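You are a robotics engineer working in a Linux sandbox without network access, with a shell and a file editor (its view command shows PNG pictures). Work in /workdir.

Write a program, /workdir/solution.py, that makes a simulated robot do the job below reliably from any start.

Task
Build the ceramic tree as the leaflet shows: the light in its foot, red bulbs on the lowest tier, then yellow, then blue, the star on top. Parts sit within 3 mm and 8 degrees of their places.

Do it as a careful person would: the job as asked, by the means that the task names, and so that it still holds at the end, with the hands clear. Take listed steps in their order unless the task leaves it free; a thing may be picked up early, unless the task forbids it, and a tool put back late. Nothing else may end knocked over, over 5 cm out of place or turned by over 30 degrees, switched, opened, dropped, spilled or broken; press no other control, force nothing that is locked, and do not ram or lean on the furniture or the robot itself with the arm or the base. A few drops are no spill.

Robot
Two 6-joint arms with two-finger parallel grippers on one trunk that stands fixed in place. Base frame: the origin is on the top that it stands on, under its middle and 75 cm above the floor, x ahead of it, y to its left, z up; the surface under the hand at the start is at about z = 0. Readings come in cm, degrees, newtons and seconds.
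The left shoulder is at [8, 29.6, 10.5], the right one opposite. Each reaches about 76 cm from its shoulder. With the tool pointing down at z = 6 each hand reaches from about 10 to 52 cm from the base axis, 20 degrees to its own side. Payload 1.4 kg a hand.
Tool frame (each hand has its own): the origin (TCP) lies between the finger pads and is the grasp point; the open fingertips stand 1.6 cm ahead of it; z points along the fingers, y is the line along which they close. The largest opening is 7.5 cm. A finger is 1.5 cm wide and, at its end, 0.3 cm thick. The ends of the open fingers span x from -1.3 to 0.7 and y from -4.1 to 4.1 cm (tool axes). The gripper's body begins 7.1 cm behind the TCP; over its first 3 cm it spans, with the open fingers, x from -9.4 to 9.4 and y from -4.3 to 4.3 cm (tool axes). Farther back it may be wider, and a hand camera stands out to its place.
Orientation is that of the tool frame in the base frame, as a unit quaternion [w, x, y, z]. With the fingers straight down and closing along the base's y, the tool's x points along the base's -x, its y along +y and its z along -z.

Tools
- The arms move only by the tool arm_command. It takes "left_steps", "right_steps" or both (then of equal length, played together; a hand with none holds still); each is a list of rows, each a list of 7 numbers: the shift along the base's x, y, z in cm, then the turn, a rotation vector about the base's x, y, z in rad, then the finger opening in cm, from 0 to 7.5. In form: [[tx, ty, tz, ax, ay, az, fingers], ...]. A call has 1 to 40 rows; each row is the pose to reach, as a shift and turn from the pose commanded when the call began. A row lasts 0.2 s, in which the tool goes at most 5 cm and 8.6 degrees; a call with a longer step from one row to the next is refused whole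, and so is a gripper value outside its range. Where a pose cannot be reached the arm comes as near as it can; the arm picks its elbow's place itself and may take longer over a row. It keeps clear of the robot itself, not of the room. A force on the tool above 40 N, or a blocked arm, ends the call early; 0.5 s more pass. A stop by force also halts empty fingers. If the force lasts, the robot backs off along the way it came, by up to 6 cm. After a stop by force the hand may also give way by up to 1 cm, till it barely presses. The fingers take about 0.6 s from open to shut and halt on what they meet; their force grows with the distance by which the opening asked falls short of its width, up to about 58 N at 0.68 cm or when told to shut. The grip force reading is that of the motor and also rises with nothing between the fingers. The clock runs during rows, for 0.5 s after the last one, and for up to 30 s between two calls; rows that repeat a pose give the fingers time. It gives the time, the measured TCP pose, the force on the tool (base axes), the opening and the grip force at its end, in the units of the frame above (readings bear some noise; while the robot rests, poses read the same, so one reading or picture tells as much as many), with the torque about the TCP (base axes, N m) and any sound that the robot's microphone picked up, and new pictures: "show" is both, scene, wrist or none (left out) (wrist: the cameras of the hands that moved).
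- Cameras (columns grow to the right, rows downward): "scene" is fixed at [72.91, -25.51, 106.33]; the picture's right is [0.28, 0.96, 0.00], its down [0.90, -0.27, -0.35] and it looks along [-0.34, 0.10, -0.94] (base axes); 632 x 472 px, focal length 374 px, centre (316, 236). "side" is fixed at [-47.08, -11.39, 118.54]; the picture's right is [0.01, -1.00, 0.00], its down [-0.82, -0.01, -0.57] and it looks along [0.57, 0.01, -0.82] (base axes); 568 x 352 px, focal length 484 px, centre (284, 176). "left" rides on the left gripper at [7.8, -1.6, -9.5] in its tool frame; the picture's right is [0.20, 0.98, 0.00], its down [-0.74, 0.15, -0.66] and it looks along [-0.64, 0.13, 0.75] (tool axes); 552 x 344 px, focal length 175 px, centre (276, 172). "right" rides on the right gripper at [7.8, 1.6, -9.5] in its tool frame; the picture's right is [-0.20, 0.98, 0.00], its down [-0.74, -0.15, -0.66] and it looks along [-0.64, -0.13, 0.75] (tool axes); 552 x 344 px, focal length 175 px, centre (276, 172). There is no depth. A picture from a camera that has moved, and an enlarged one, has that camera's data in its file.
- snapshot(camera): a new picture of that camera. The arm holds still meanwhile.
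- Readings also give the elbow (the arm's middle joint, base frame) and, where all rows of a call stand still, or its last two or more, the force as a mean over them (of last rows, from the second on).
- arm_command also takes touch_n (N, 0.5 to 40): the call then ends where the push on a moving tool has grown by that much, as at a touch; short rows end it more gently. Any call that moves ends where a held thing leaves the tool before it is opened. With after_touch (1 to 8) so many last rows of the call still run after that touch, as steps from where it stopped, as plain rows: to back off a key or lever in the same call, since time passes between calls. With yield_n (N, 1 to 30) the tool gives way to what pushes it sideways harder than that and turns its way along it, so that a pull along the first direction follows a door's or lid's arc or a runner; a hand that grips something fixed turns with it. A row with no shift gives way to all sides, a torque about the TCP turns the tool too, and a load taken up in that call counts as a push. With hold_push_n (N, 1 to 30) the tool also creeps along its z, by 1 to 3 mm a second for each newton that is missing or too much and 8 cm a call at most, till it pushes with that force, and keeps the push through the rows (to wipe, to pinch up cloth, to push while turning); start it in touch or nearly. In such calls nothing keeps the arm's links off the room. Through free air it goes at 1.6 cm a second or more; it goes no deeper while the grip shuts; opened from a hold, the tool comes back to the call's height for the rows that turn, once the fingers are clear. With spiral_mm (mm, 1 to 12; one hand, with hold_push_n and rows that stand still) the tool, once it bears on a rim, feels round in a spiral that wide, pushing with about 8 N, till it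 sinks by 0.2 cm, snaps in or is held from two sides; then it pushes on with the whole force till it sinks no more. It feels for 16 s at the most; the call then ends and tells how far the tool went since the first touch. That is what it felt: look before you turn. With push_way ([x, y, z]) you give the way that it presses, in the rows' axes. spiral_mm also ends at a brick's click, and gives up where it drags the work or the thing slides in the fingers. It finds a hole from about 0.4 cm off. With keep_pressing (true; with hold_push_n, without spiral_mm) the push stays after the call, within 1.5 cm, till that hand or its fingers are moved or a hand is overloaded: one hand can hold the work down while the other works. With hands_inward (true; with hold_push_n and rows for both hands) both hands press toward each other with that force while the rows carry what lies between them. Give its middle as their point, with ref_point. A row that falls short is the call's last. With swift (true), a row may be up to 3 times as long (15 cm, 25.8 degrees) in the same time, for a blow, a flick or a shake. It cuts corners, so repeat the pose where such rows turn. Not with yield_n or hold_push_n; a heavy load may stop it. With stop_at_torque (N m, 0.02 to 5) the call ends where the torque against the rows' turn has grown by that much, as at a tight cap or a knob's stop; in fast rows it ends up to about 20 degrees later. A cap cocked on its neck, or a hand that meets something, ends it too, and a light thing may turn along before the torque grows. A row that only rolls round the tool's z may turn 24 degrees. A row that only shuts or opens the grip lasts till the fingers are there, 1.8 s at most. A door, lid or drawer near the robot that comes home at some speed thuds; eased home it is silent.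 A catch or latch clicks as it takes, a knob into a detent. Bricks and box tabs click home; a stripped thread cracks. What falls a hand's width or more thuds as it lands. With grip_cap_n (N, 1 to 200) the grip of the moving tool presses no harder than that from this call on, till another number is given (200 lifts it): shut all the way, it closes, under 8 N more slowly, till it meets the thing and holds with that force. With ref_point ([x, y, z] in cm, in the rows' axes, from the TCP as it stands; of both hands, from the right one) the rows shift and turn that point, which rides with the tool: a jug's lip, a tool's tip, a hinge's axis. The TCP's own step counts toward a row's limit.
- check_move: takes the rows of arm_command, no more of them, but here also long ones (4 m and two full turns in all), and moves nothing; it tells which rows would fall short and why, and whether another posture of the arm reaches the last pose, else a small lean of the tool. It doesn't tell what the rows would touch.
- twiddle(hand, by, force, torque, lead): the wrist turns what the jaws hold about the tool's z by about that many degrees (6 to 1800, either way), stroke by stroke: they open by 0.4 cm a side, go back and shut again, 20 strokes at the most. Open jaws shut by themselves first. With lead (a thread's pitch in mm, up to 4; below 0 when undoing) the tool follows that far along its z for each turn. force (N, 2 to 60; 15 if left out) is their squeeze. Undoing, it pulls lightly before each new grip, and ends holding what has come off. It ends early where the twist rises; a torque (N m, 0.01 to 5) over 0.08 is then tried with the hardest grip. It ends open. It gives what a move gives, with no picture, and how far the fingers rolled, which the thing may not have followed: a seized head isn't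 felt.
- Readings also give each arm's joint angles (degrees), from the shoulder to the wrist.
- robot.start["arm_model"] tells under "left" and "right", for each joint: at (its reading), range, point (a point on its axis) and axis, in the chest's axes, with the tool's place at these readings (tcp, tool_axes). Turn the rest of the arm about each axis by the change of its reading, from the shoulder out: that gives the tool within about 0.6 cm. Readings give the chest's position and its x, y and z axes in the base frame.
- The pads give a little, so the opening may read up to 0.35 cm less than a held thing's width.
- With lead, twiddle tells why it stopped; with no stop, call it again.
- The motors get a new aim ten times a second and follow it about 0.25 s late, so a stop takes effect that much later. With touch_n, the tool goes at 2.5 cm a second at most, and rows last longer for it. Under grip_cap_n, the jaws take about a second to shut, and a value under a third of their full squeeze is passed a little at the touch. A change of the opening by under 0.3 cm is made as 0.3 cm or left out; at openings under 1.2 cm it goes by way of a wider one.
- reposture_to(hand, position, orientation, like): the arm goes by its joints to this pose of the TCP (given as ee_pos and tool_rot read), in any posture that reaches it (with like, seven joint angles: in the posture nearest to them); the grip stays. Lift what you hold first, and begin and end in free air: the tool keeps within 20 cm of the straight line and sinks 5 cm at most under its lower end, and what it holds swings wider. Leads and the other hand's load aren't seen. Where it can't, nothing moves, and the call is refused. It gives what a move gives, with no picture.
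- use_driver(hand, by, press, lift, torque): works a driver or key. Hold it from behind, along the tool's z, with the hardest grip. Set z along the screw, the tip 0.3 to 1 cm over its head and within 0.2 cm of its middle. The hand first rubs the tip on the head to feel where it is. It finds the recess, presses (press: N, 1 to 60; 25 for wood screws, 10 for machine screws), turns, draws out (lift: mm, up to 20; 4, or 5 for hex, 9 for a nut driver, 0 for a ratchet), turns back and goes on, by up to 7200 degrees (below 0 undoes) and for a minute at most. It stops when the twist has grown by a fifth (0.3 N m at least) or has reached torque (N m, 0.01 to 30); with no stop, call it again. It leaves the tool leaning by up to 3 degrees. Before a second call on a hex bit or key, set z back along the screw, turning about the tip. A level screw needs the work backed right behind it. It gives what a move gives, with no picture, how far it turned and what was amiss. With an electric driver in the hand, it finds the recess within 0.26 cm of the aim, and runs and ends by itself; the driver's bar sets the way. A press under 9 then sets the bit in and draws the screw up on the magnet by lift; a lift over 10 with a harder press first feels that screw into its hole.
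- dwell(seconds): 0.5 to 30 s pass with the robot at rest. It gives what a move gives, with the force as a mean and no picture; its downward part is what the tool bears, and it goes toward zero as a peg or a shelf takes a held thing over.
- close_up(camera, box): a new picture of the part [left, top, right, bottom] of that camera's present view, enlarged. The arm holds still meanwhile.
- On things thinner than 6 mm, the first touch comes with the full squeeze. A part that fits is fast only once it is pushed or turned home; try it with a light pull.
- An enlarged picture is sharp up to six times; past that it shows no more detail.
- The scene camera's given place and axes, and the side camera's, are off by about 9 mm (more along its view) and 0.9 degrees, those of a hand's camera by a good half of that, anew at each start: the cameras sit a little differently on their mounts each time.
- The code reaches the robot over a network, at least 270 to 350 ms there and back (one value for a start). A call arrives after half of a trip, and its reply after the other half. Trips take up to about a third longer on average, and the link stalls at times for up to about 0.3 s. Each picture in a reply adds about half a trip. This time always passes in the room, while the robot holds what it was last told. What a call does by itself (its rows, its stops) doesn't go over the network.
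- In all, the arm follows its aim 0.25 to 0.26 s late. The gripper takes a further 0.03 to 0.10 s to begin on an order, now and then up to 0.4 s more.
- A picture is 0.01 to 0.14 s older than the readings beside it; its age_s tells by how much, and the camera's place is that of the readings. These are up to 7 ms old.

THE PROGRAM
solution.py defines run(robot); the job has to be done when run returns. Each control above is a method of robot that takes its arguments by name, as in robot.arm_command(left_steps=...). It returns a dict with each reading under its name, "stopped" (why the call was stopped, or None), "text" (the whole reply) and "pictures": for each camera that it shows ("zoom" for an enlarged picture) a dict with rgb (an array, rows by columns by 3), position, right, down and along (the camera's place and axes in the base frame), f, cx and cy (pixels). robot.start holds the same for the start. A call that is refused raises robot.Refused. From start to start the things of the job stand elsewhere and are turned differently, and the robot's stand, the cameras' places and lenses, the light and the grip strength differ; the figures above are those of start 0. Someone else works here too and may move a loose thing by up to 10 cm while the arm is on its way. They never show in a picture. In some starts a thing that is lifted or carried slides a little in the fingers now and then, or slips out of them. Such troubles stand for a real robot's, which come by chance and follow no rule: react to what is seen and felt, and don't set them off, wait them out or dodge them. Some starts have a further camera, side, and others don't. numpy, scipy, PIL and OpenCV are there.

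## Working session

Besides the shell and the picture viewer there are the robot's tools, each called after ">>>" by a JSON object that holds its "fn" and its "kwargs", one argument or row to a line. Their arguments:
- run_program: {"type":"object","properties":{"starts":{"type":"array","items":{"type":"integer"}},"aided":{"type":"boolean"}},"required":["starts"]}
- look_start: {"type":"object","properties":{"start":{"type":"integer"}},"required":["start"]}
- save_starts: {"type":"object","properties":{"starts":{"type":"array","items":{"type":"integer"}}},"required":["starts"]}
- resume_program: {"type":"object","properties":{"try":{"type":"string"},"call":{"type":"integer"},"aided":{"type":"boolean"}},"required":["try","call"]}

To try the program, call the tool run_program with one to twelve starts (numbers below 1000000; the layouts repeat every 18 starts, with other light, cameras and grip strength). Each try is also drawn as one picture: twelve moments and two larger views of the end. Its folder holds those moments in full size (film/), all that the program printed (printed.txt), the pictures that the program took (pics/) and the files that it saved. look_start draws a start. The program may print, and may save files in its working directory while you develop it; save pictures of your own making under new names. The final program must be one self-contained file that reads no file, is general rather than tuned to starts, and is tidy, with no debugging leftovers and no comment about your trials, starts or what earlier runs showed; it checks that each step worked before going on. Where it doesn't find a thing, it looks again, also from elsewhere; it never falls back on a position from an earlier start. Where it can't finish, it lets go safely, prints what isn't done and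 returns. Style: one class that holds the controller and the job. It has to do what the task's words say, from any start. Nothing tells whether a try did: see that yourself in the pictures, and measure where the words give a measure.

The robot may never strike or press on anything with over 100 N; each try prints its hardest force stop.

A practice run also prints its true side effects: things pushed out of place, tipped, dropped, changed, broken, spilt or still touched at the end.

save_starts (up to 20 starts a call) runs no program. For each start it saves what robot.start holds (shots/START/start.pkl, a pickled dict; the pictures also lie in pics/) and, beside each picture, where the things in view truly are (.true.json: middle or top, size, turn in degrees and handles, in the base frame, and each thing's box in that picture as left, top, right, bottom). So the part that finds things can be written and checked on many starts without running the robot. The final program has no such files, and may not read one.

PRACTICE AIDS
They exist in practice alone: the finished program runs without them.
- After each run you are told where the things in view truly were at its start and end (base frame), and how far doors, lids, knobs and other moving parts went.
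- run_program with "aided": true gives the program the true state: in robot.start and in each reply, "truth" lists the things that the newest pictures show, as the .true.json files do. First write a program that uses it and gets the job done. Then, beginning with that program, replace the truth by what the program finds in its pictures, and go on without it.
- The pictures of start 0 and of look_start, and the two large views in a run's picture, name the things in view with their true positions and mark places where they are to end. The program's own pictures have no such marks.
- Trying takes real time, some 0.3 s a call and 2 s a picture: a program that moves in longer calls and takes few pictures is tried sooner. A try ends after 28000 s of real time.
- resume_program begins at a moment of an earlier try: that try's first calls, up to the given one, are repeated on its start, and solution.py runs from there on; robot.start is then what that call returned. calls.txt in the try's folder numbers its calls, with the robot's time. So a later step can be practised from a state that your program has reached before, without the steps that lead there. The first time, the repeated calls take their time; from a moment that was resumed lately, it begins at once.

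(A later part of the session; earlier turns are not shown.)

```bash
cd /workdir; python3 -c "
import json,glob,numpy as np,pickle
for i in [0,18,1,19,2,20,3,21,4,22,5,23,41,59,6,24,10,1000,11,1001,12,1002,17,50003,50004,50005,15,777777]:
    t=json.load(open(f'shots/{i}/pics/000_scene.true.json'))['things']
    s=pickle.load(open(f'shots/{i}/start.pkl','rb'))
    print(i,i%18,[(x['centre'][:2],x['yaw']) for x in t[:4]],s['left_ee_pos'],[(c,p['rgb'].shape[:2],p['f'],np.round(p['position'],0).tolist()) for c,p in s['pictures'].items() if c[0]=='s'])
"
```

```text
0 0 [([38.5, -22.3], -45.0), ([36.5, -39.7], -81.0), ([68.2, -40.9], 154.0), ([38.1, 12.9], -68.0)] [29.75, 24.46, 13.9] [('scene', (472, 632), 373.8, [73.0, -26.0, 106.0]), ('side', (352, 568), 483.6, [-47.0, -11.0, 119.0])]
18 0 [([38.5, -22.3], -45.0), ([36.5, -39.7], -81.0), ([68.2, -40.9], 154.0), ([21.0, -17.1], 170.0)] [29.74, 24.47, 13.91] [('scene', (472, 632), 648.4, [-53.0, 38.0, 95.0]), ('side', (352, 568), 483.6, [-102.0, 6.0, 115.0])]
1 1 [([28.4, -29.5], 132.0), ([45.4, -35.7], 43.0), ([51.4, -51.1], 2.0), ([24.7, 8.3], 66.0)] [38.71, 22.07, 12.52] [('scene', (472, 632), 558.8, [-40.0, -3.0, 70.0]), ('side', (352, 568), 483.6, [-12.0, 53.0, 109.0])]
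19 1 [([28.4, -29.5], 132.0), ([45.4, -35.7], 43.0), ([51.4, -51.1], 2.0), ([24.7, 8.3], 66.0)] [38.73, 22.07, 12.52] [('scene', (472, 632), 536.3, [-27.0, 20.0, 73.0]), ('side', (352, 568), 483.6, [-97.0, 7.0, 117.0])]
2 2 [([22.8, -31.1], -127.0), ([51.7, -44.7], -108.0), ([59.9, -53.8], -54.0), ([16.3, 6.4], -1.0)] [29.55, 24.41, 14.47] [('scene', (472, 632), 648.4, [-107.0, 26.0, 103.0]), ('side', (352, 568), 448.5, [-45.0, 3.0, 66.0])]
20 2 [([22.8, -31.1], -127.0), ([51.7, -44.7], -108.0), ([59.9, -53.8], -54.0), ([27.6, 7.6], -168.0)] [29.51, 24.42, 14.51] [('scene', (472, 632), 536.0, [-42.0, -9.0, 76.0]), ('side', (352, 568), 483.6, [-102.0, 5.0, 119.0])]
3 3 [([37.0, -24.8], -131.0), ([33.6, -43.1], -7.0), ([51.3, -45.7], -157.0), ([41.9, -11.5], -163.0)] [29.94, 24.34, 11.39] [('scene', (472, 632), 648.4, [-107.0, -21.0, 99.0]), ('side', (352, 568), 382.8, [-10.0, 24.0, 81.0])]
21 3 [([37.0, -24.8], -131.0), ([33.6, -43.1], -7.0), ([51.3, -45.7], -157.0), ([41.9, -11.5], -163.0)] [29.95, 24.31, 11.36] [('scene', (472, 632), 537.7, [-18.0, -18.0, 89.0]), ('side', (352, 568), 483.6, [-90.0, -18.0, 124.0])]
4 4 [([37.7, -22.8], -41.0), ([53.1, -13.4], -25.0), ([51.3, -45.7], -54.0), ([33.4, -33.0], -18.0)] [38.71, 22.06, 12.53] [('scene', (472, 632), 648.4, [-65.0, 20.0, 76.0]), ('side', (352, 568), 483.6, [-139.0, 50.0, 119.0])]
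22 4 [([37.7, -22.8], -41.0), ([53.1, -13.4], -25.0), ([51.3, -45.7], -54.0), ([33.4, -33.0], -18.0)] [38.67, 22.08, 12.52] [('scene', (472, 632), 521.8, [-4.0, 33.0, 76.0]), ('side', (352, 568), 483.6, [-45.0, -8.0, 111.0])]
5 5 [([58.1, 7.3], 82.0), ([42.7, -18.7], 138.0), ([79.3, -15.6], 14.0), ([32.8, -13.8], -128.0)] [38.7, 22.12, 12.71] [('scene', (472, 632), 508.9, [105.0, -45.0, 79.0]), ('side', (352, 568), 413.4, [-20.0, -14.0, 79.0])]
23 5 [([58.1, 7.3], 82.0), ([42.7, -18.7], 138.0), ([79.3, -15.6], 14.0), ([32.8, -13.8], -128.0)] [38.72, 22.09, 12.56] [('scene', (472, 632), 503.0, [101.0, -47.0, 82.0]), ('side', (352, 568), 328.1, [109.0, 28.0, 82.0])]
41 5 [([58.1, 7.3], 82.0), ([42.7, -18.7], 138.0), ([79.3, -15.6], 14.0), ([32.8, -13.8], -128.0)] [38.71, 22.11, 12.58] [('scene', (472, 632), 520.9, [109.0, -45.0, 75.0]), ('side', (352, 568), 419.3, [-15.0, -15.0, 85.0])]
59 5 [([58.1, 7.3], 82.0), ([42.7, -18.7], 138.0), ([79.3, -15.6], 14.0), ([32.8, -13.8], -128.0)] [38.7, 22.13, 12.62] [('scene', (472, 632), 529.6, [109.0, -49.0, 72.0]), ('side', (352, 568), 483.6, [-54.0, -17.0, 92.0])]
6 6 [([53.1, -1.0], -3.0), ([59.9, -12.9], 119.0), ([80.0, -9.6], 14.0), ([9.3, -7.4], 73.0)] [38.78, 22.09, 10.96] [('scene', (472, 632), 539.9, [100.0, -43.0, 83.0]), ('side', (352, 568), 432.6, [-6.0, -40.0, 83.0])]
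24 6 [([53.1, -1.0], -3.0), ([59.9, -12.9], 119.0), ([80.0, -9.6], 14.0), ([9.3, -7.4], 73.0)] [38.76, 22.09, 10.91] [('scene', (472, 632), 556.3, [-20.0, -36.0, 70.0]), ('side', (352, 568), 434.1, [102.0, -58.0, 70.0])]
10 10 [([15.2, -10.2], 23.0), ([29.1, -3.3], 110.0), ([44.0, -38.7], -163.0), ([45.5, 15.9], 130.0)] [39.72, 29.66, 11.53] [('scene', (472, 632), 609.6, [-24.0, -44.0, 97.0]), ('side', (352, 568), 483.6, [-66.0, 94.0, 139.0])]
1000 10 [([15.2, -10.2], 23.0), ([29.1, -3.3], 110.0), ([44.0, -38.7], -163.0), ([45.5, 15.9], 130.0)] [39.75, 29.61, 11.51] [('scene', (472, 632), 648.4, [-68.0, 112.0, 121.0]), ('side', (352, 568), 325.7, [5.0, -11.0, 118.0])]
11 11 [([39.4, -21.0], -44.0), ([50.9, -18.3], 126.0), ([57.3, -49.7], -55.0), ([22.3, -20.3], -162.0)] [29.74, 24.38, 13.98] [('scene', (472, 632), 555.7, [-27.0, -13.0, 79.0]), ('side', (352, 568), 483.6, [-88.0, -7.0, 123.0])]
1001 11 [([39.4, -21.0], -44.0), ([50.9, -18.3], 126.0), ([57.3, -49.7], -55.0), ([22.3, -20.3], -162.0)] [29.72, 24.38, 13.99] [('scene', (472, 632), 648.4, [-44.0, 47.0, 83.0]), ('side', (352, 568), 483.6, [-88.0, 17.0, 117.0])]
12 12 [([37.7, -2.2], -97.0), ([40.7, -35.6], -92.0), ([23.8, -37.6], 54.0), ([20.3, -5.7], 82.0)] [39.81, 29.54, 11.02] [('scene', (472, 632), 549.7, [-20.0, -42.0, 91.0]), ('side', (352, 568), 483.6, [-13.0, 89.0, 104.0])]
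1002 12 [([37.7, -2.2], -97.0), ([40.7, -35.6], -92.0), ([23.8, -37.6], 54.0), ([20.3, -5.7], 82.0)] [39.77, 29.56, 11.02] [('scene', (472, 632), 574.5, [-22.0, -60.0, 75.0]), ('side', (352, 568), 443.6, [-10.0, 16.0, 105.0])]
17 17 [([38.5, -22.3], -45.0), ([41.2, -37.3], -84.0), ([68.5, -46.3], 112.0), ([23.2, -30.4], -26.0)] [38.63, 22.14, 13.71] [('scene', (472, 632), 554.2, [-37.0, -13.0, 81.0]), ('side', (352, 568), 483.6, [-34.0, 71.0, 146.0])]
50003 17 [([38.5, -22.3], -45.0), ([41.2, -37.3], -84.0), ([68.5, -46.3], 112.0), ([23.2, -30.4], -26.0)] [38.65, 22.13, 13.73] [('scene', (472, 632), 495.1, [-4.0, 18.0, 98.0]), ('side', (352, 568), 483.6, [-12.0, -32.0, 142.0])]
50004 0 [([38.5, -22.3], -45.0), ([36.5, -39.7], -81.0), ([68.2, -40.9], 154.0), ([21.0, -17.1], 170.0)] [29.77, 24.47, 13.92] [('scene', (472, 632), 512.9, [-19.0, 10.0, 90.0]), ('side', (352, 568), 483.6, [-64.0, -10.0, 156.0])]
50005 1 [([28.4, -29.5], 132.0), ([45.4, -35.7], 43.0), ([51.4, -51.1], 2.0), ([24.7, 8.3], 66.0)] [38.74, 22.07, 12.52] [('scene', (472, 632), 534.7, [-26.0, 21.0, 73.0]), ('side', (352, 568), 483.6, [-136.0, 19.0, 147.0])]
15 15 [([39.6, -21.0], 140.0), ([44.8, -35.3], 143.0), ([65.4, -38.5], 136.0), ([24.3, 7.5], 128.0)] [38.73, 22.09, 12.66] [('scene', (472, 632), 648.4, [-70.0, 3.0, 92.0]), ('side', (352, 568), 483.6, [-80.0, 59.0, 115.0])]
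777777 15 [([39.6, -21.0], 140.0), ([44.8, -35.3], 143.0), ([65.4, -38.5], 136.0), ([24.3, 7.5], 128.0)] [38.71, 22.09, 12.67] [('scene', (472, 632), 542.0, [-23.0, 40.0, 62.0]), ('side', (352, 568), 483.6, [-81.0, -14.0, 79.0])]
```

```bash
cd /workdir
python3 -c "
import pickle,numpy as np
np.set_printoptions(precision=3,suppress=True,linewidth=150)
from scipy.spatial.transform import Rotation as R
for i in (0,1,5,10):
  s=pickle.load(open(f'shots/{i}/start.pkl','rb'))
  for h in ('left','right'):
    m=s['arm_model'][h]
    # bring to zero config
    P=np.array(m['point']);A=np.array(m['axis']);at=np.array(m['at']);t=np.array(m['tcp']);T=np.array(m['tool_axes']).T
    ref=np.array([0,0,0,90,0,90,0.])
    for j in range(6,-1,-1):
        if j==2: continue
        Q=R.from_rotvec(A[j]/np.linalg.norm(A[j])*np.radians(ref[j]-at[j])).as_matrix()
        for k in range(j+1,7): P[k]=P[j]+Q@(P[k]-P[j]);A[k]=Q@A[k]
        t=P[j]+Q@(t-P[j]);T=Q@T
    print(i,h,P[[0,1,3,4,5,6]].ravel(),'\n',A[[0,1,3,4,5,6]].ravel(),'\n',t,T.ravel())
    p=s['pictures'][h]; q=s[h+'_tool_rot']; Rt=R.from_quat(q[1:]+q[:1]).as_matrix()
    print('   cam',Rt.T@(p['position']-s[h+'_ee_pos']),Rt.T@p['right'],Rt.T@p['down'],Rt.T@p['along'])
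"
```

```text
0 left [ 6.    30.    -4.09   7.998 29.995 -0.     8.    29.997 26.4   32.499 29.998 32.406 39.899 30.004 36.36  43.431 29.998 32.408] 
 [ 0.  0. -1.  0.  1.  0.  0.  1.  0.  0.  1.  0.  0. -0.  1. -1.  0.  0.] 
 [56.53  29.998 28.007] [-0.  0.  1. -0.  1. -0. -1. -0. -0.]
   cam [ 7.769 -1.661 -9.529] [ 0.204  0.979 -0.001] [-0.738  0.153 -0.657] [-0.643  0.135  0.754]
0 right [  6.    -30.     -4.09    8.    -29.995   0.      8.    -29.999  26.404  32.497 -30.004  32.408  39.903 -30.001  36.361  43.432 -30.003  32.405] 
 [ 0.  0.  1.  0.  1.  0.  0.  1.  0.  0.  1.  0.  0. -0. -1.  1. -0.  0.] 
 [ 56.53  -30.     28.014] [ 0.  0.  1.  0.  1. -0. -1.  0.  0.]
   cam [ 7.906  1.647 -9.517] [-0.199  0.98  -0.001] [-0.739 -0.151 -0.657] [-0.644 -0.13   0.754]
1 left [ 6.    30.    -4.09   8.004 29.994  0.     8.    29.998 26.399 32.5   29.996 32.398 39.891 29.998 36.343 43.422 30.005 32.394] 
 [ 0.  0. -1. -0.  1.  0. -0.  1. -0. -0.  1. -0. -0. -0.  1. -1. -0. -0.] 
 [56.525 30.002 27.996] [ 0. -0.  1. -0.  1.  0. -1. -0.  0.]
   cam [ 7.73  -1.694 -9.501] [ 0.204  0.979 -0.001] [-0.738  0.153 -0.657] [-0.643  0.135  0.754]
1 right [  6.    -30.     -4.09    8.    -29.995   0.      7.999 -29.993  26.404  32.497 -29.992  32.403  39.896 -30.     36.358  43.421 -29.994  32.399] 
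 [ 0.  0.  1. -0.  1.  0. -0.  1. -0. -0.  1. -0.  0. -0. -1.  1.  0.  0.] 
 [ 56.521 -29.992  28.001] [ 0. -0.  1.  0.  1.  0. -1. -0.  0.]
   cam [ 8.124  1.606 -9.292] [-0.202  0.979 -0.001] [-0.738 -0.153 -0.657] [-0.644 -0.132  0.754]
5 left [ 6.    30.    -4.09   8.002 30.002  0.     7.999 29.996 26.402 32.498 30.    32.405 39.893 30.003 36.352 43.429 30.003 32.402] 
 [ 0.  0. -1. -0.  1.  0. -0.  1.  0. -0.  1.  0. -0. -0.  1. -1.  0. -0.] 
 [56.525 30.    28.005] [ 0.  0.  1.  0.  1. -0. -1.  0.  0.]
   cam [ 7.731 -1.654 -9.511] [0.204 0.979 0.   ] [-0.738  0.154 -0.657] [-0.644  0.134  0.754]
5 right [  6.    -30.     -4.09    8.    -29.997   0.      7.993 -29.997  26.401  32.503 -29.997  32.401  39.896 -30.     36.349  43.424 -29.996  32.4  ] 
 [ 0.  0.  1. -0.  1.  0. -0.  1. -0. -0.  1. -0.  0. -0. -1.  1.  0.  0.] 
 [ 56.527 -30.002  27.996] [ 0. -0.  1. -0.  1.  0. -1. -0.  0.]
   cam [ 7.885  1.507 -9.517] [-0.203  0.979  0.001] [-0.738 -0.152 -0.658] [-0.644 -0.134  0.753]
10 left [ 6.    30.    -4.09   8.    29.995  0.     7.994 29.997 26.402 32.494 30.001 32.406 39.903 30.    36.363 43.425 29.999 32.409] 
 [ 0.  0. -1. -0.  1.  0. -0.  1. -0. -0.  1.  0.  0. -0.  1. -1.  0. -0.] 
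 [56.524 30.005 28.011] [ 0.  0.  1. -0.  1. -0. -1. -0.  0.]
   cam [ 7.787 -1.722 -9.502] [ 0.206  0.979 -0.001] [-0.737  0.155 -0.658] [-0.644  0.136  0.753]
10 right [  6.    -30.     -4.09    8.    -29.997   0.      7.997 -29.998  26.404  32.497 -29.993  32.409  39.898 -29.995  36.361  43.433 -29.995  32.409] 
 [ 0.  0.  1. -0.  1.  0. -0.  1. -0. -0.  1. -0.  0. -0. -1.  1.  0.  0.] 
 [ 56.526 -29.993  28.014] [ 0.  0.  1. -0.  1.  0. -1. -0.  0.]
   cam [ 7.916  1.653 -9.532] [-0.2    0.98  -0.001] [-0.738 -0.151 -0.658] [-0.645 -0.13   0.753]
```

```bash
cd /workdir; cat > solution.py <<'EOF'
import numpy as np, cv2, pickle, os, time
from scipy.spatial.transform import Rotation as R
np.set_printoptions(precision=3,suppress=True,linewidth=170)
def proj(p, X):
    d=np.array(X,float)-p['position']; z=d@p['along']
    return np.array([p['cx']+p['f']*(d@p['right'])/z, p['cy']+p['f']*(d@p['down'])/z]), z
def rot(r,h='right'):
    q=r[h+'_tool_rot']; return R.from_quat(list(q[1:])+[q[0]])
def run(robot):
    print(os.getcwd(), os.listdir('.'))
    s=robot.start
    log=[]
    cmd=np.zeros(3)
    p0=np.array(s['right_ee_pos'])
    def mv(rows,tag='',**k):
        nonlocal cmd
        t=time.time()
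        r=robot.arm_command(right_steps=[list(map(float,x)) for x in rows],**k)
        cmd=cmd+np.array(rows[-1][:3])
        p=np.array(r['right_ee_pos'])
        print(tag,'cmd',cmd,'meas',p-p0,'err',p-p0-cmd,'rv',np.degrees((rot(r)*rot(s).inv()).as_rotvec()),'F',r['right_contact_force'],'w',r['right_grip_width'],r['right_grip_force'],'t',r['clock'],r['stopped'],'%.2f'%(time.time()-t))
        log.append({k:v for k,v in r.items() if k!='pictures'})
        return r
    r=mv([[0,0,0,0,0,0,7.5]],'still',show='wrist'); print(r['text'])
    r=mv([[-2,0,3,0,0,0,7.5],[-4,0,6,0,0,0,7.5]],'up',show='wrist'); print(r['text'])
    mv([[0,0,0,0,0,0,7.5]],'still')
    for ax in range(3):
        for sg in (1,-1):
            for i in range(10):
                d=[0,0,0,0,0,0,7.5]; d[ax]=0.1*sg
                mv([d],'ax%d'%ax)
    for w in (7.5,5,3,1.2,0):
        r=mv([[0,0,0,0,0,0,w]],'grip')
        t=time.time()
        z=robot.snapshot(camera='right'); print(time.time()-t)
        p=z['pictures']['right']; Rt=rot(r).as_matrix()
        print('cam',Rt.T@(p['position']-r['right_ee_pos']),Rt.T@p['right'])
        t=time.time()
        z=robot.close_up(camera='right',box=[184,110,368,225]); print(time.time()-t, z.keys(), z['text'])
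        c,_=proj(s['pictures']['side'],np.array(r['right_ee_pos'])+[0,0,5])
        robot.close_up(camera='side',box=[int(c[0]-70),int(c[1]-45),int(c[0]+70),int(c[1]+45)])
    pickle.dump(log,open('log.pkl','wb'))
EOF
```

```text
(no output)
```

>>> {"fn": "run_program", "kwargs": {
  "starts": [16]
}}

```text
start 16: the program ran to its end; ended at 77 s after 83 calls; force stops 0; side effects: none; picture: runs/004_start16/film.png
truly, at the start (base frame, cm): tree foot middle [38.5, -22.3, 2.8], turned -45.0 degrees; battery light middle [46.1, -29.1, 1.3], turned -148.0 degrees; large tree tier middle [46.0, -49.0, 3.0], turned 70.0 degrees; red peg bulb middle [37.9, -2.8, 1.9], turned 34.0 degrees; red peg bulb middle [33.0, -36.0, 1.9], turned -71.0 degrees; red peg bulb middle [33.2, -29.9, 1.9], turned -128.0 degrees; red peg bulb middle [51.7, -32.1, 1.9], turned -30.0 degrees; medium tree tier middle [63.9, -38.2, 2.8], turned -110.0 degrees; yellow peg bulb middle [27.9, 12.1, 1.9], turned -141.0 degrees; yellow peg bulb middle [9.8, 4.7, 1.9], turned 149.0 degrees; yellow peg bulb middle [53.8, -27.8, 1.9], turned -155.0 degrees; yellow peg bulb middle [42.1, -8.9, 1.9], turned 140.0 degrees; small tree tier middle [2.7, 15.1, 2.6], turned -67.0 degrees; blue peg bulb middle [59.5, -24.3, 1.9], turned -5.0 degrees; blue peg bulb middle [22.4, -36.7, 1.9], turned 172.0 degrees; blue peg bulb middle [32.7, 1.9, 1.9], turned -14.0 degrees
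truly, at the end (base frame, cm): tree foot middle [38.5, -22.3, 2.8], turned -45.0 degrees; battery light middle [46.1, -29.1, 1.3], turned -148.0 degrees; large tree tier middle [46.0, -49.0, 3.0], turned 70.0 degrees; red peg bulb middle [37.9, -2.8, 1.9], turned 34.0 degrees; red peg bulb middle [33.0, -36.0, 1.9], turned -71.0 degrees; red peg bulb middle [33.2, -29.9, 1.9], turned -128.0 degrees; red peg bulb middle [51.7, -32.1, 1.9], turned -30.0 degrees; medium tree tier middle [63.9, -38.2, 2.8], turned -110.0 degrees; yellow peg bulb middle [27.9, 12.1, 1.9], turned -141.0 degrees; yellow peg bulb middle [9.8, 4.7, 1.9], turned 149.0 degrees; yellow peg bulb middle [53.8, -27.8, 1.9], turned -155.0 degrees; yellow peg bulb middle [42.1, -8.9, 1.9], turned 140.0 degrees; small tree tier middle [2.7, 15.1, 2.6], turned -67.0 degrees; blue peg bulb middle [59.5, -24.3, 1.9], turned -5.0 degrees; blue peg bulb middle [22.4, -36.7, 1.9], turned 172.0 degrees; blue peg bulb middle [32.7, 1.9, 1.9], turned -14.0 degrees
-0.573 -0.232] F [0.9, -0.6, 0.4] w 7.49 0.0 t 59.9 None 0.70
ax2 cmd [-4.   0.   6.3] meas [-2.86 -0.05  3.49] err [ 1.14 -0.05 -2.81] rv [ 0.109 -0.573 -0.232] F [0.1, 0.3, 0.7] w 7.49 0.2 t 60.9 None 0.83
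ax2 cmd [-4.   0.   6.2] meas [-2.9  -0.05  3.37] err [ 1.1  -0.05 -2.83] rv [ 0.109 -0.573 -0.232] F [1.5, -0.3, 1.2] w 7.49 0.0 t 61.9 None 1.26
ax2 cmd [-4.   0.   6.1] meas [-2.91 -0.06  3.25] err [ 1.09 -0.06 -2.85] rv [ 0.109 -0.573 -0.232] F [0.7, -0.2, 1.1] w 7.49 0.1 t 62.9 None 0.85
ax2 cmd [-4.  0.  6.] meas [-2.91 -0.08  3.17] err [ 1.09 -0.08 -2.83] rv [ 0.109 -0.687 -0.232] F [1.6, -0.8, 0.9] w 7.49 0.1 t 63.9 None 0.88
grip cmd [-4.  0.  6.] meas [-2.92 -0.08  3.18] err [ 1.08 -0.08 -2.82] rv [ 0.109 -0.687 -0.232] F [1.4, 0.9, 0.1] w 7.49 0.0 t 65.0 None 0.72
0.8421986103057861
cam [ 7.933  1.603 -9.49 ] [-0.203  0.979  0.003]
0.9189212322235107 dict_keys(['stopped', 'text', '2.99 times; it has an f, cx and cy of its own', 'pictures']) 2.99 times; it has an f, cx and cy of its own
grip cmd [-4.  0.  6.] meas [-2.95 -0.04  3.07] err [ 1.05 -0.04 -2.93] rv [-0.003 -0.802 -0.002] F [1.5, -0.3, 0.6] w 5.0 0.0 t 67.6 None 1.00
0.5960161685943604
cam [ 7.928  1.565 -9.539] [-0.202  0.979  0.001]
0.6695866584777832 dict_keys(['stopped', 'text', '2.99 times; it has an f, cx and cy of its own', 'pictures']) 2.99 times; it has an f, cx and cy of its own
grip cmd [-4.  0.  6.] meas [-2.98 -0.04  3.08] err [ 1.02 -0.04 -2.92] rv [-0.004 -0.917 -0.002] F [1.8, 0.0, 0.0] w 2.99 0.1 t 70.2 None 1.22
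0.9455668926239014
cam [ 7.918  1.565 -9.545] [-0.203  0.979  0.001]
0.8920342922210693 dict_keys(['stopped', 'text', '2.99 times; it has an f, cx and cy of its own', 'pictures']) 2.99 times; it has an f, cx and cy of its own
grip cmd [-4.  0.  6.] meas [-3.08 -0.06  3.14] err [ 0.92 -0.06 -2.86] rv [-0.002 -0.573 -0.001] F [-0.4, 0.4, -1.0] w 1.19 0.1 t 72.8 None 1.42
0.8978171348571777
cam [ 7.956  1.595 -9.528] [-0.203  0.979  0.001]
0.7473888397216797 dict_keys(['stopped', 'text', '2.99 times; it has an f, cx and cy of its own', 'pictures']) 2.99 times; it has an f, cx and cy of its own
grip cmd [-4.  0.  6.] meas [-3.07 -0.04  3.15] err [ 0.93 -0.04 -2.85] rv [-0.002 -0.573 -0.001] F [-0.3, 0.8, -0.4] w 0.0 45.9 t 75.7 None 1.41
0.9140911102294922
cam [ 7.956  1.595 -9.518] [-0.202  0.979  0.001]
0.9476122856140137 dict_keys(['stopped', 'text', '2.99 times; it has an f, cx and cy of its own', 'pictures']) 2.99 times; it has an f, cx and cy of its own
```

```bash
cd /workdir; cut -c1-210 runs/004_start16/printed.txt | head -108; ls runs/004_start16 runs/004_start16/pics | head -70 | tr '\n' ' '
```

```text
/workdir/runs/004_start16 ['.link', 'solution.py', 'printed.txt', 'pics']
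still cmd [0. 0. 0.] meas [0.   0.02 0.  ] err [0.   0.02 0.  ] rv [0. 0. 0.] F [-0.9, 0.0, -0.9] w 7.49 0.1 t 0.9 None 1.40
clock: 0.9
left_ee_pos: [38.78, 22.11, 11.84]
left_tool_rot: [-0.007, 0.0, 1.0, -0.001]
left_contact_force: [-0.9, -0.3, 0.2]
left_mean force: [0.19, 0.33, 0.34]
left_wrist_torque: [-0.04, 0.01, 0.03]
left_grip_width: 7.49
left_grip_force: 0.0
left_joint angles: [11.9, 24.9, 0.0, 75.7, 80.1, 89.7, 11.8]
left_elbow: [18.9, 27.29, 34.39]
right_ee_pos: [39.67, -29.63, 12.23]
right_tool_rot: [-0.013, 0.004, 1.0, 0.002]
right_contact_force: [-0.9, 0.0, -0.9]
right_mean force: [-0.03, -0.08, 0.22]
right_wrist_torque: [0.01, 0.0, 0.01]
right_grip_width: 7.49
right_grip_force: 0.1
right_joint angles: [0.4, 25.9, 0.0, 73.6, 82.0, 89.8, 0.8]
right_elbow: [19.5, -29.9, 34.3]
right joints allow a turn about the tool's z of: [120.0, -120.0]
chest position: [0.0, 0.0, 10.5]
chest axes: [[1.0, 0.0, 0.0], [0.0, 1.0, 0.0], [0.0, 0.0, 1.0]]
up cmd [-4.  0.  6.] meas [-2.65 -0.04  3.52] err [ 1.35 -0.04 -2.48] rv [-0.001 -0.344 -0.001] F [0.2, 0.7, 0.7] w 7.49 0.1 t 2.2 None 1.78
clock: 2.2
left_ee_pos: [38.78, 22.11, 11.84]
left_tool_rot: [-0.007, 0.0, 1.0, -0.001]
left_contact_force: [0.4, 0.1, -0.1]
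left_wrist_torque: [0.03, 0.02, -0.01]
left_grip_width: 7.49
left_grip_force: 0.1
left_joint angles: [11.9, 24.9, 0.0, 75.7, 80.1, 89.7, 11.8]
left_elbow: [18.9, 27.29, 34.39]
right_ee_pos: [37.02, -29.69, 15.75]
right_tool_rot: [-0.01, 0.004, 1.0, 0.002]
right_contact_force: [0.2, 0.7, 0.7]
right_wrist_torque: [-0.03, -0.02, 0.0]
right_grip_width: 7.49
right_grip_force: 0.1
right_joint angles: [0.4, 20.2, 0.0, 73.6, 87.5, 89.8, 0.8]
right_elbow: [17.09, -29.89, 35.31]
right hand out of reach, approached as far as the arm can: row 2 (row 2: joint 4 at its end (1 is at the shoulder); short by 2.5 cm and 0.0 degrees)
right joints allow a turn about the tool's z of: [120.0, -120.0]
chest position: [0.0, 0.0, 10.5]
chest axes: [[1.0, 0.0, 0.0], [0.0, 1.0, 0.0], [0.0, 0.0, 1.0]]
still cmd [-4.  0.  6.] meas [-2.68 -0.03  3.53] err [ 1.32 -0.03 -2.47] rv [-0.001 -0.229 -0.   ] F [0.6, 0.0, 0.0] w 7.49 0.1 t 3.4 None 0.86
ax0 cmd [-3.9  0.   6. ] meas [-2.7  -0.06  3.53] err [ 1.2  -0.06 -2.47] rv [-0.    -0.115 -0.   ] F [-0.9, -0.1, -1.4] w 7.49 0.2 t 4.4 None 0.65
ax0 cmd [-3.8  0.   6. ] meas [-2.69 -0.05  3.54] err [ 1.11 -0.05 -2.46] rv [-0.    -0.115 -0.   ] F [-1.1, 0.8, -0.2] w 7.49 0.0 t 5.4 None 0.72
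ax0 cmd [-3.7  0.   6. ] meas [-2.62 -0.08  3.65] err [ 1.08 -0.08 -2.35] rv [-0.001 -0.344 -0.001] F [-0.5, 0.1, -1.0] w 7.49 0.0 t 6.4 None 1.42
ax0 cmd [-3.6  0.   6. ] meas [-2.62 -0.09  3.66] err [ 0.98 -0.09 -2.34] rv [-0.001 -0.344 -0.001] F [-1.5, 0.4, -1.4] w 7.49 0.0 t 7.4 None 0.64
ax0 cmd [-3.5  0.   6. ] meas [-2.46 -0.09  3.77] err [ 1.04 -0.09 -2.23] rv [-0.003 -0.687 -0.001] F [0.2, 0.9, -0.8] w 7.49 0.1 t 8.4 None 0.67
ax0 cmd [-3.4  0.   6. ] meas [-2.43 -0.08  3.74] err [ 0.97 -0.08 -2.26] rv [-0.003 -0.687 -0.001] F [-1.5, 0.2, -0.6] w 7.49 0.0 t 9.4 None 0.65
ax0 cmd [-3.3  0.   6. ] meas [-2.34 -0.05  3.73] err [ 0.96 -0.05 -2.27] rv [-0.003 -0.802 -0.002] F [-1.8, -0.4, -0.8] w 7.49 0.0 t 10.5 None 0.76
ax0 cmd [-3.2  0.   6. ] meas [-2.24 -0.07  3.74] err [ 0.96 -0.07 -2.26] rv [-0.003 -0.802 -0.002] F [-1.2, 0.1, -1.3] w 7.49 0.0 t 11.5 None 1.38
ax0 cmd [-3.1  0.   6. ] meas [-2.2  -0.09  3.74] err [ 0.9  -0.09 -2.26] rv [-0.004 -0.917 -0.002] F [-1.3, -0.4, -0.2] w 7.49 0.0 t 12.5 None 0.96
ax0 cmd [-3.  0.  6.] meas [-2.19 -0.1   3.74] err [ 0.81 -0.1  -2.26] rv [-0.004 -0.917 -0.002] F [-1.6, 0.1, -0.9] w 7.49 0.1 t 13.5 None 0.71
ax0 cmd [-3.1  0.   6. ] meas [-2.19 -0.1   3.74] err [ 0.91 -0.1  -2.26] rv [-0.004 -0.917 -0.002] F [-1.7, 0.4, -0.5] w 7.49 0.1 t 14.5 None 0.70
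ax0 cmd [-3.2  0.   6. ] meas [-2.17 -0.07  3.72] err [ 1.03 -0.07 -2.28] rv [-0.004 -0.917 -0.002] F [-1.3, 0.0, -0.2] w 7.49 0.0 t 15.5 None 0.79
ax0 cmd [-3.3  0.   6. ] meas [-2.17 -0.07  3.73] err [ 1.13 -0.07 -2.27] rv [-0.004 -0.917 -0.002] F [0.7, 0.0, 0.1] w 7.49 0.0 t 16.5 None 1.31
ax0 cmd [-3.4  0.   6. ] meas [-2.27 -0.07  3.55] err [ 1.13 -0.07 -2.45] rv [-0.002 -0.573 -0.001] F [-0.1, 0.2, -0.7] w 7.49 0.0 t 17.5 None 0.98
ax0 cmd [-3.5  0.   6. ] meas [-2.32 -0.05  3.49] err [ 1.18 -0.05 -2.51] rv [-0.    -0.459  0.114] F [1.2, -0.1, 0.1] w 7.49 0.1 t 18.5 None 0.83
ax0 cmd [-3.6  0.   6. ] meas [-2.45 -0.05  3.44] err [ 1.15 -0.05 -2.56] rv [-0.001 -0.229 -0.   ] F [1.6, -0.8, 1.1] w 7.49 0.1 t 19.5 None 0.75
ax0 cmd [-3.7  0.   6. ] meas [-2.54 -0.1   3.46] err [ 1.16 -0.1  -2.54] rv [-0.    -0.115 -0.   ] F [1.8, 0.1, 0.7] w 7.49 0.0 t 20.6 None 0.76
ax0 cmd [-3.8  0.   6. ] meas [-2.7  -0.11  3.42] err [ 1.1  -0.11 -2.58] rv [-0.    -0.115 -0.   ] F [1.7, 0.6, 0.4] w 7.49 0.0 t 21.6 None 1.22
ax0 cmd [-3.9  0.   6. ] meas [-2.82 -0.12  3.43] err [ 1.08 -0.12 -2.57] rv [-0.    -0.115 -0.   ] F [1.2, 0.1, 0.4] w 7.49 0.0 t 22.6 None 0.67
ax0 cmd [-4.  0.  6.] meas [-2.83 -0.12  3.43] err [ 1.17 -0.12 -2.57] rv [-0.    -0.115 -0.   ] F [0.4, 0.4, 0.1] w 7.49 0.1 t 23.6 None 0.76
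ax1 cmd [-4.   0.1  6. ] meas [-2.87 -0.07  3.44] err [ 1.13 -0.17 -2.56] rv [-0.    -0.115 -0.   ] F [1.3, 0.1, 0.3] w 7.49 0.0 t 24.6 None 0.66
ax1 cmd [-4.   0.2  6. ] meas [-2.89 -0.02  3.44] err [ 1.11 -0.22 -2.56] rv [ 0.001 -0.115  0.114] F [0.9, 0.5, 0.5] w 7.49 0.0 t 25.6 None 0.75
ax1 cmd [-4.   0.3  6. ] meas [-2.89  0.03  3.44] err [ 1.11 -0.27 -2.56] rv [ 0.001 -0.115  0.114] F [1.1, -0.5, 1.0] w 7.49 0.1 t 26.6 None 1.20
ax1 cmd [-4.   0.4  6. ] meas [-2.89  0.14  3.44] err [ 1.11 -0.26 -2.56] rv [ 0.001 -0.115  0.114] F [2.5, -0.1, 0.7] w 7.49 0.1 t 27.6 None 0.64
ax1 cmd [-4.   0.5  6. ] meas [-2.96  0.19  3.43] err [ 1.04 -0.31 -2.57] rv [ 0.001 -0.     0.115] F [1.5, -0.2, 0.3] w 7.49 0.1 t 28.6 None 0.72
ax1 cmd [-4.   0.6  6. ] meas [-2.96  0.28  3.42] err [ 1.04 -0.32 -2.58] rv [ 0.001 -0.     0.115] F [1.6, 0.2, 1.3] w 7.49 0.0 t 29.6 None 0.85
ax1 cmd [-4.   0.7  6. ] meas [-2.98  0.37  3.45] err [ 1.02 -0.33 -2.55] rv [ 0.001 -0.     0.115] F [1.4, -0.4, 0.4] w 7.49 0.0 t 30.6 None 0.80
ax1 cmd [-4.   0.8  6. ] meas [-2.98  0.52  3.43] err [ 1.02 -0.28 -2.57] rv [ 0.001 -0.     0.115] F [2.0, -0.8, 1.2] w 7.49 0.0 t 31.6 None 1.45
ax1 cmd [-4.   0.9  6. ] meas [-2.97  0.66  3.44] err [ 1.03 -0.24 -2.56] rv [ 0.001 -0.     0.115] F [0.2, -0.6, 0.4] w 7.49 0.2 t 32.6 None 0.76
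ax1 cmd [-4.  1.  6.] meas [-2.97  0.66  3.44] err [ 1.03 -0.34 -2.56] rv [ 0.001 -0.     0.115] F [0.2, 0.6, 0.4] w 7.49 0.0 t 33.6 None 0.67
ax1 cmd [-4.   0.9  6. ] meas [-2.94  0.68  3.38] err [ 1.06 -0.22 -2.62] rv [ 0.001 -0.229  0.114] F [1.1, -0.5, -0.2] w 7.49 0.2 t 34.6 None 0.63
ax1 cmd [-4.   0.8  6. ] meas [-2.91  0.64  3.37] err [ 1.09 -0.16 -2.63] rv [ 0.001 -0.229  0.114] F [1.3, -0.2, 0.9] w 7.49 0.1 t 35.6 None 0.60
ax1 cmd [-4.   0.7  6. ] meas [-2.91  0.54  3.39] err [ 1.09 -0.16 -2.61] rv [-0.001 -0.229 -0.   ] F [2.0, -0.1, -0.2] w 7.49 0.1 t 36.6 None 1.44
ax1 cmd [-4.   0.6  6. ] meas [-2.91  0.56  3.38] err [ 1.09 -0.04 -2.62] rv [-0.001 -0.229 -0.   ] F [1.2, 0.0, 0.3] w 7.49 0.0 t 37.6 None 0.68
ax1 cmd [-4.   0.5  6. ] meas [-2.91  0.5   3.38] err [ 1.09  0.   -2.62] rv [-0.002 -0.229 -0.115] F [1.3, -0.1, -0.1] w 7.49 0.3 t 38.6 None 0.74
ax1 cmd [-4.   0.4  6. ] meas [-2.91  0.45  3.36] err [ 1.09  0.05 -2.64] rv [-0.002 -0.229 -0.115] F [1.3, 0.1, 0.1] w 7.49 0.1 t 39.7 None 0.65
ax1 cmd [-4.   0.3  6. ] meas [-2.91  0.27  3.38] err [ 1.09 -0.03 -2.62] rv [-0.002 -0.229 -0.115] F [-0.9, -0.6, -0.3] w 7.49 0.1 t 40.7 None 0.71
ax1 cmd [-4.   0.2  6. ] meas [-2.88  0.18  3.38] err [ 1.12 -0.02 -2.62] rv [-0.002 -0.229 -0.115] F [-0.2, 0.7, 0.6] w 7.49 0.0 t 41.7 None 1.47
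ax1 cmd [-4.   0.1  6. ] meas [-2.88  0.16  3.39] err [ 1.12  0.06 -2.61] rv [-0.002 -0.229 -0.115] F [0.8, 0.4, -0.4] w 7.49 0.1 t 42.7 None 0.73
ax1 cmd [-4.  0.  6.] meas [-2.9  -0.02  3.37] err [ 1.1  -0.02 -2.63] rv [-0.004 -0.229 -0.23 ] F [1.2, 0.2, 0.0] w 7.49 0.1 t 43.7 None 0.69
ax2 cmd [-4.   0.   6.1] meas [-2.93 -0.03  3.38] err [ 1.07 -0.03 -2.72] rv [-0.002 -0.114 -0.115] F [0.2, 0.9, -0.8] w 7.49 0.1 t 44.8 None 0.84
ax2 cmd [-4.   0.   6.2] meas [-2.92 -0.03  3.38] err [ 1.08 -0.03 -2.82] rv [-0.002 -0.229 -0.115] F [-0.8, 0.5, 0.3] w 7.49 0.0 t 45.8 None 0.67
ax2 cmd [-4.   0.   6.3] meas [-3.06 -0.02  3.47] err [ 0.94 -0.02 -2.83] rv [-0.001  0.115 -0.114] F [0.8, 1.1, -1.0] w 7.49 0.0 t 46.8 None 1.25
ax2 cmd [-4.   0.   6.4] meas [-3.04 -0.02  3.52] err [ 0.96 -0.02 -2.88] rv [-0.001  0.115 -0.114] F [-0.5, 0.4, -1.7] w 7.49 0.2 t 47.8 None 0.73
ax2 cmd [-4.   0.   6.5] meas [-3.   -0.03  3.67] err [ 1.   -0.03 -2.83] rv [-0.002 -0.114 -0.115] F [0.1, -0.3, -0.5] w 7.49 0.1 t 48.8 None 0.96
ax2 cmd [-4.   0.   6.6] meas [-2.99 -0.03  3.67] err [ 1.01 -0.03 -2.93] rv [-0.002 -0.114 -0.115] F [-1.3, 0.3, -0.6] w 7.49 0.1 t 49.8 None 0.80
ax2 cmd [-4.   0.   6.7] meas [-2.99 -0.03  3.68] err [ 1.01 -0.03 -3.02] rv [-0.002 -0.114 -0.115] F [-0.4, -0.3, -0.9] w 7.49 0.1 t 50.8 None 0.72
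ax2 cmd [-4.   0.   6.8] meas [-2.97 -0.05  3.72] err [ 1.03 -0.05 -3.08] rv [-0.004 -0.343 -0.23 ] F [0.0, 0.0, -0.4] w 7.49 0.0 t 51.9 None 1.31
ax2 cmd [-4.   0.   6.9] meas [-2.97 -0.04  3.71] err [ 1.03 -0.04 -3.19] rv [-0.004 -0.343 -0.23 ] F [0.3, 0.3, -0.5] w 7.49 0.0 t 52.9 None 0.88
ax2 cmd [-4.  0.  7.] meas [-2.97 -0.04  3.71] err [ 1.03 -0.04 -3.29] rv [-0.004 -0.343 -0.23 ] F [-0.2, 0.7, -0.9] w 7.49 0.1 t 53.9 None 0.65
ax2 cmd [-4.   0.   6.9] meas [-2.97 -0.04  3.72] err [ 1.03 -0.04 -3.18] rv [-0.004 -0.343 -0.23 ] F [0.0, 1.1, -0.8] w 7.49 0.1 t 54.9 None 0.86
ax2 cmd [-4.   0.   6.8] meas [-2.88 -0.01  3.74] err [ 1.12 -0.01 -3.06] rv [ 0.109 -0.573 -0.232] F [1.8, 0.8, 0.2] w 7.49 0.1 t 55.9 None 0.75
ax2 cmd [-4.   0.   6.7] meas [-2.87 -0.04  3.72] err [ 1.13 -0.04 -2.98] rv [ 0.109 -0.573 -0.232] F [2.3, 0.8, 0.8] w 7.49 0.0 t 56.9 None 1.20
ax2 cmd [-4.   0.   6.6] meas [-2.88 -0.04  3.71] err [ 1.12 -0.04 -2.89] rv [ 0.109 -0.573 -0.232] F [1.6, -0.6, 1.0] w 7.49 0.0 t 57.9 None 0.69
ax2 cmd [-4.   0.   6.5] meas [-2.88 -0.05  3.55] err [ 1.12 -0.05 -2.95] rv [ 0.109 -0.573 -0.232] F [1.4, -0.1, 0.5] w 7.49 0.1 t 58.9 None 0.76
ax2 cmd [-4.   0.   6.4] meas [-2.85 -0.05  3.49] err [ 1.15 -0.05 -2.91] rv [ 0.109 -0.573 -0.232] F [0.9, -0.6, 0.4] w 7.49 0.0 t 59.9 None 0.70
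ax2 cmd [-4.   0.   6.3] meas [-2.86 -0.05  3.49] err [ 1.14 -0.05 -2.81] rv [ 0.109 -0.573 -0.232] F [0.1, 0.3, 0.7] w 7.49 0.2 t 60.9 None 0.83
ax2 cmd [-4.   0.   6.2] meas [-2.9  -0.05  3.37] err [ 1.1  -0.05 -2.83] rv [ 0.109 -0.573 -0.232] F [1.5, -0.3, 1.2] w 7.49 0.0 t 61.9 None 1.26
ax2 cmd [-4.   0.   6.1] meas [-2.91 -0.06  3.25] err [ 1.09 -0.06 -2.85] rv [ 0.109 -0.573 -0.232] F [0.7, -0.2, 1.1] w 7.49 0.1 t 62.9 None 0.85
ax2 cmd [-4.  0.  6.] meas [-2.91 -0.08  3.17] err [ 1.09 -0.08 -2.83] rv [ 0.109 -0.687 -0.232] F [1.6, -0.8, 0.9] w 7.49 0.1 t 63.9 None 0.88
grip cmd [-4.  0.  6.] meas [-2.92 -0.08  3.18] err [ 1.08 -0.08 -2.82] rv [ 0.109 -0.687 -0.232] F [1.4, 0.9, 0.1] w 7.49 0.0 t 65.0 None 0.72
runs/004_start16: calls.txt film film.png log.pkl pics printed.txt solution.py  runs/004_start16/pics: 000_left.json 000_left.png 000_right.json 000_right.png 000_scene.json 000_scene.png 000_side.json 000_side.png 001_right.json 001_right.png 002_right.json 002_right.png 077_right.json 077_right.png 078_zoom.json 078_zoom.png 079_zoom.json 079_zoom.png 082_right.json 082_right.png 083_zoom.json 083_zoom.png 084_zoom.json 084_zoom.png 086_right.json 086_right.png 087_zoom.json 087_zoom.png 088_zoom.json 088_zoom.png 091_right.json 091_right.png 092_zoom.json 092_zoom.png 093_zoom.json 093_zoom.png 095_right.json 095_right.png 096_zoom.json 096_zoom.png 097_zoom.json 097_zoom.png 
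```

```bash
cd /workdir; cat > mont.py <<'EOF'
import sys,cv2,numpy as np,glob
def mont(fs,out,cols=3,w=None,label=True):
    ims=[]
    for f in fs:
        i=cv2.imread(f) if isinstance(f,str) else f
        if w: i=cv2.resize(i,(w,int(i.shape[0]*w/i.shape[1])),interpolation=cv2.INTER_AREA if w<i.shape[1] else cv2.INTER_CUBIC)
        i=i.copy()
        if label and isinstance(f,str): cv2.putText(i,f.split('/')[-1][:-4],(3,14),0,0.5,(255,0,255),1)
        ims.append(i)
    W=max(i.shape[1] for i in ims)
    rows=[]
    for j in range(0,len(ims),cols):
        r=ims[j:j+cols]; H=max(i.shape[0] for i in r)
        o=np.zeros((H,W*cols,3),np.uint8)
        for k,i in enumerate(r): o[:i.shape[0],k*W:k*W+i.shape[1]]=i
        rows.append(o)
    cv2.imwrite(out,np.vstack(rows))
if __name__=='__main__':
    mont(sys.argv[3:],'tmp/m.png',int(sys.argv[1]),int(sys.argv[2]) or None)
EOF
cd runs/004_start16/pics; P=$PWD; cd /workdir; python3 mont.py 3 0 $P/077_right.png $P/078_zoom.png $P/079_zoom.png $P/086_right.png $P/087_zoom.png $P/088_zoom.png $P/095_right.png $P/096_zoom.png $P/097_zoom.png
```

```text
(no output)
```

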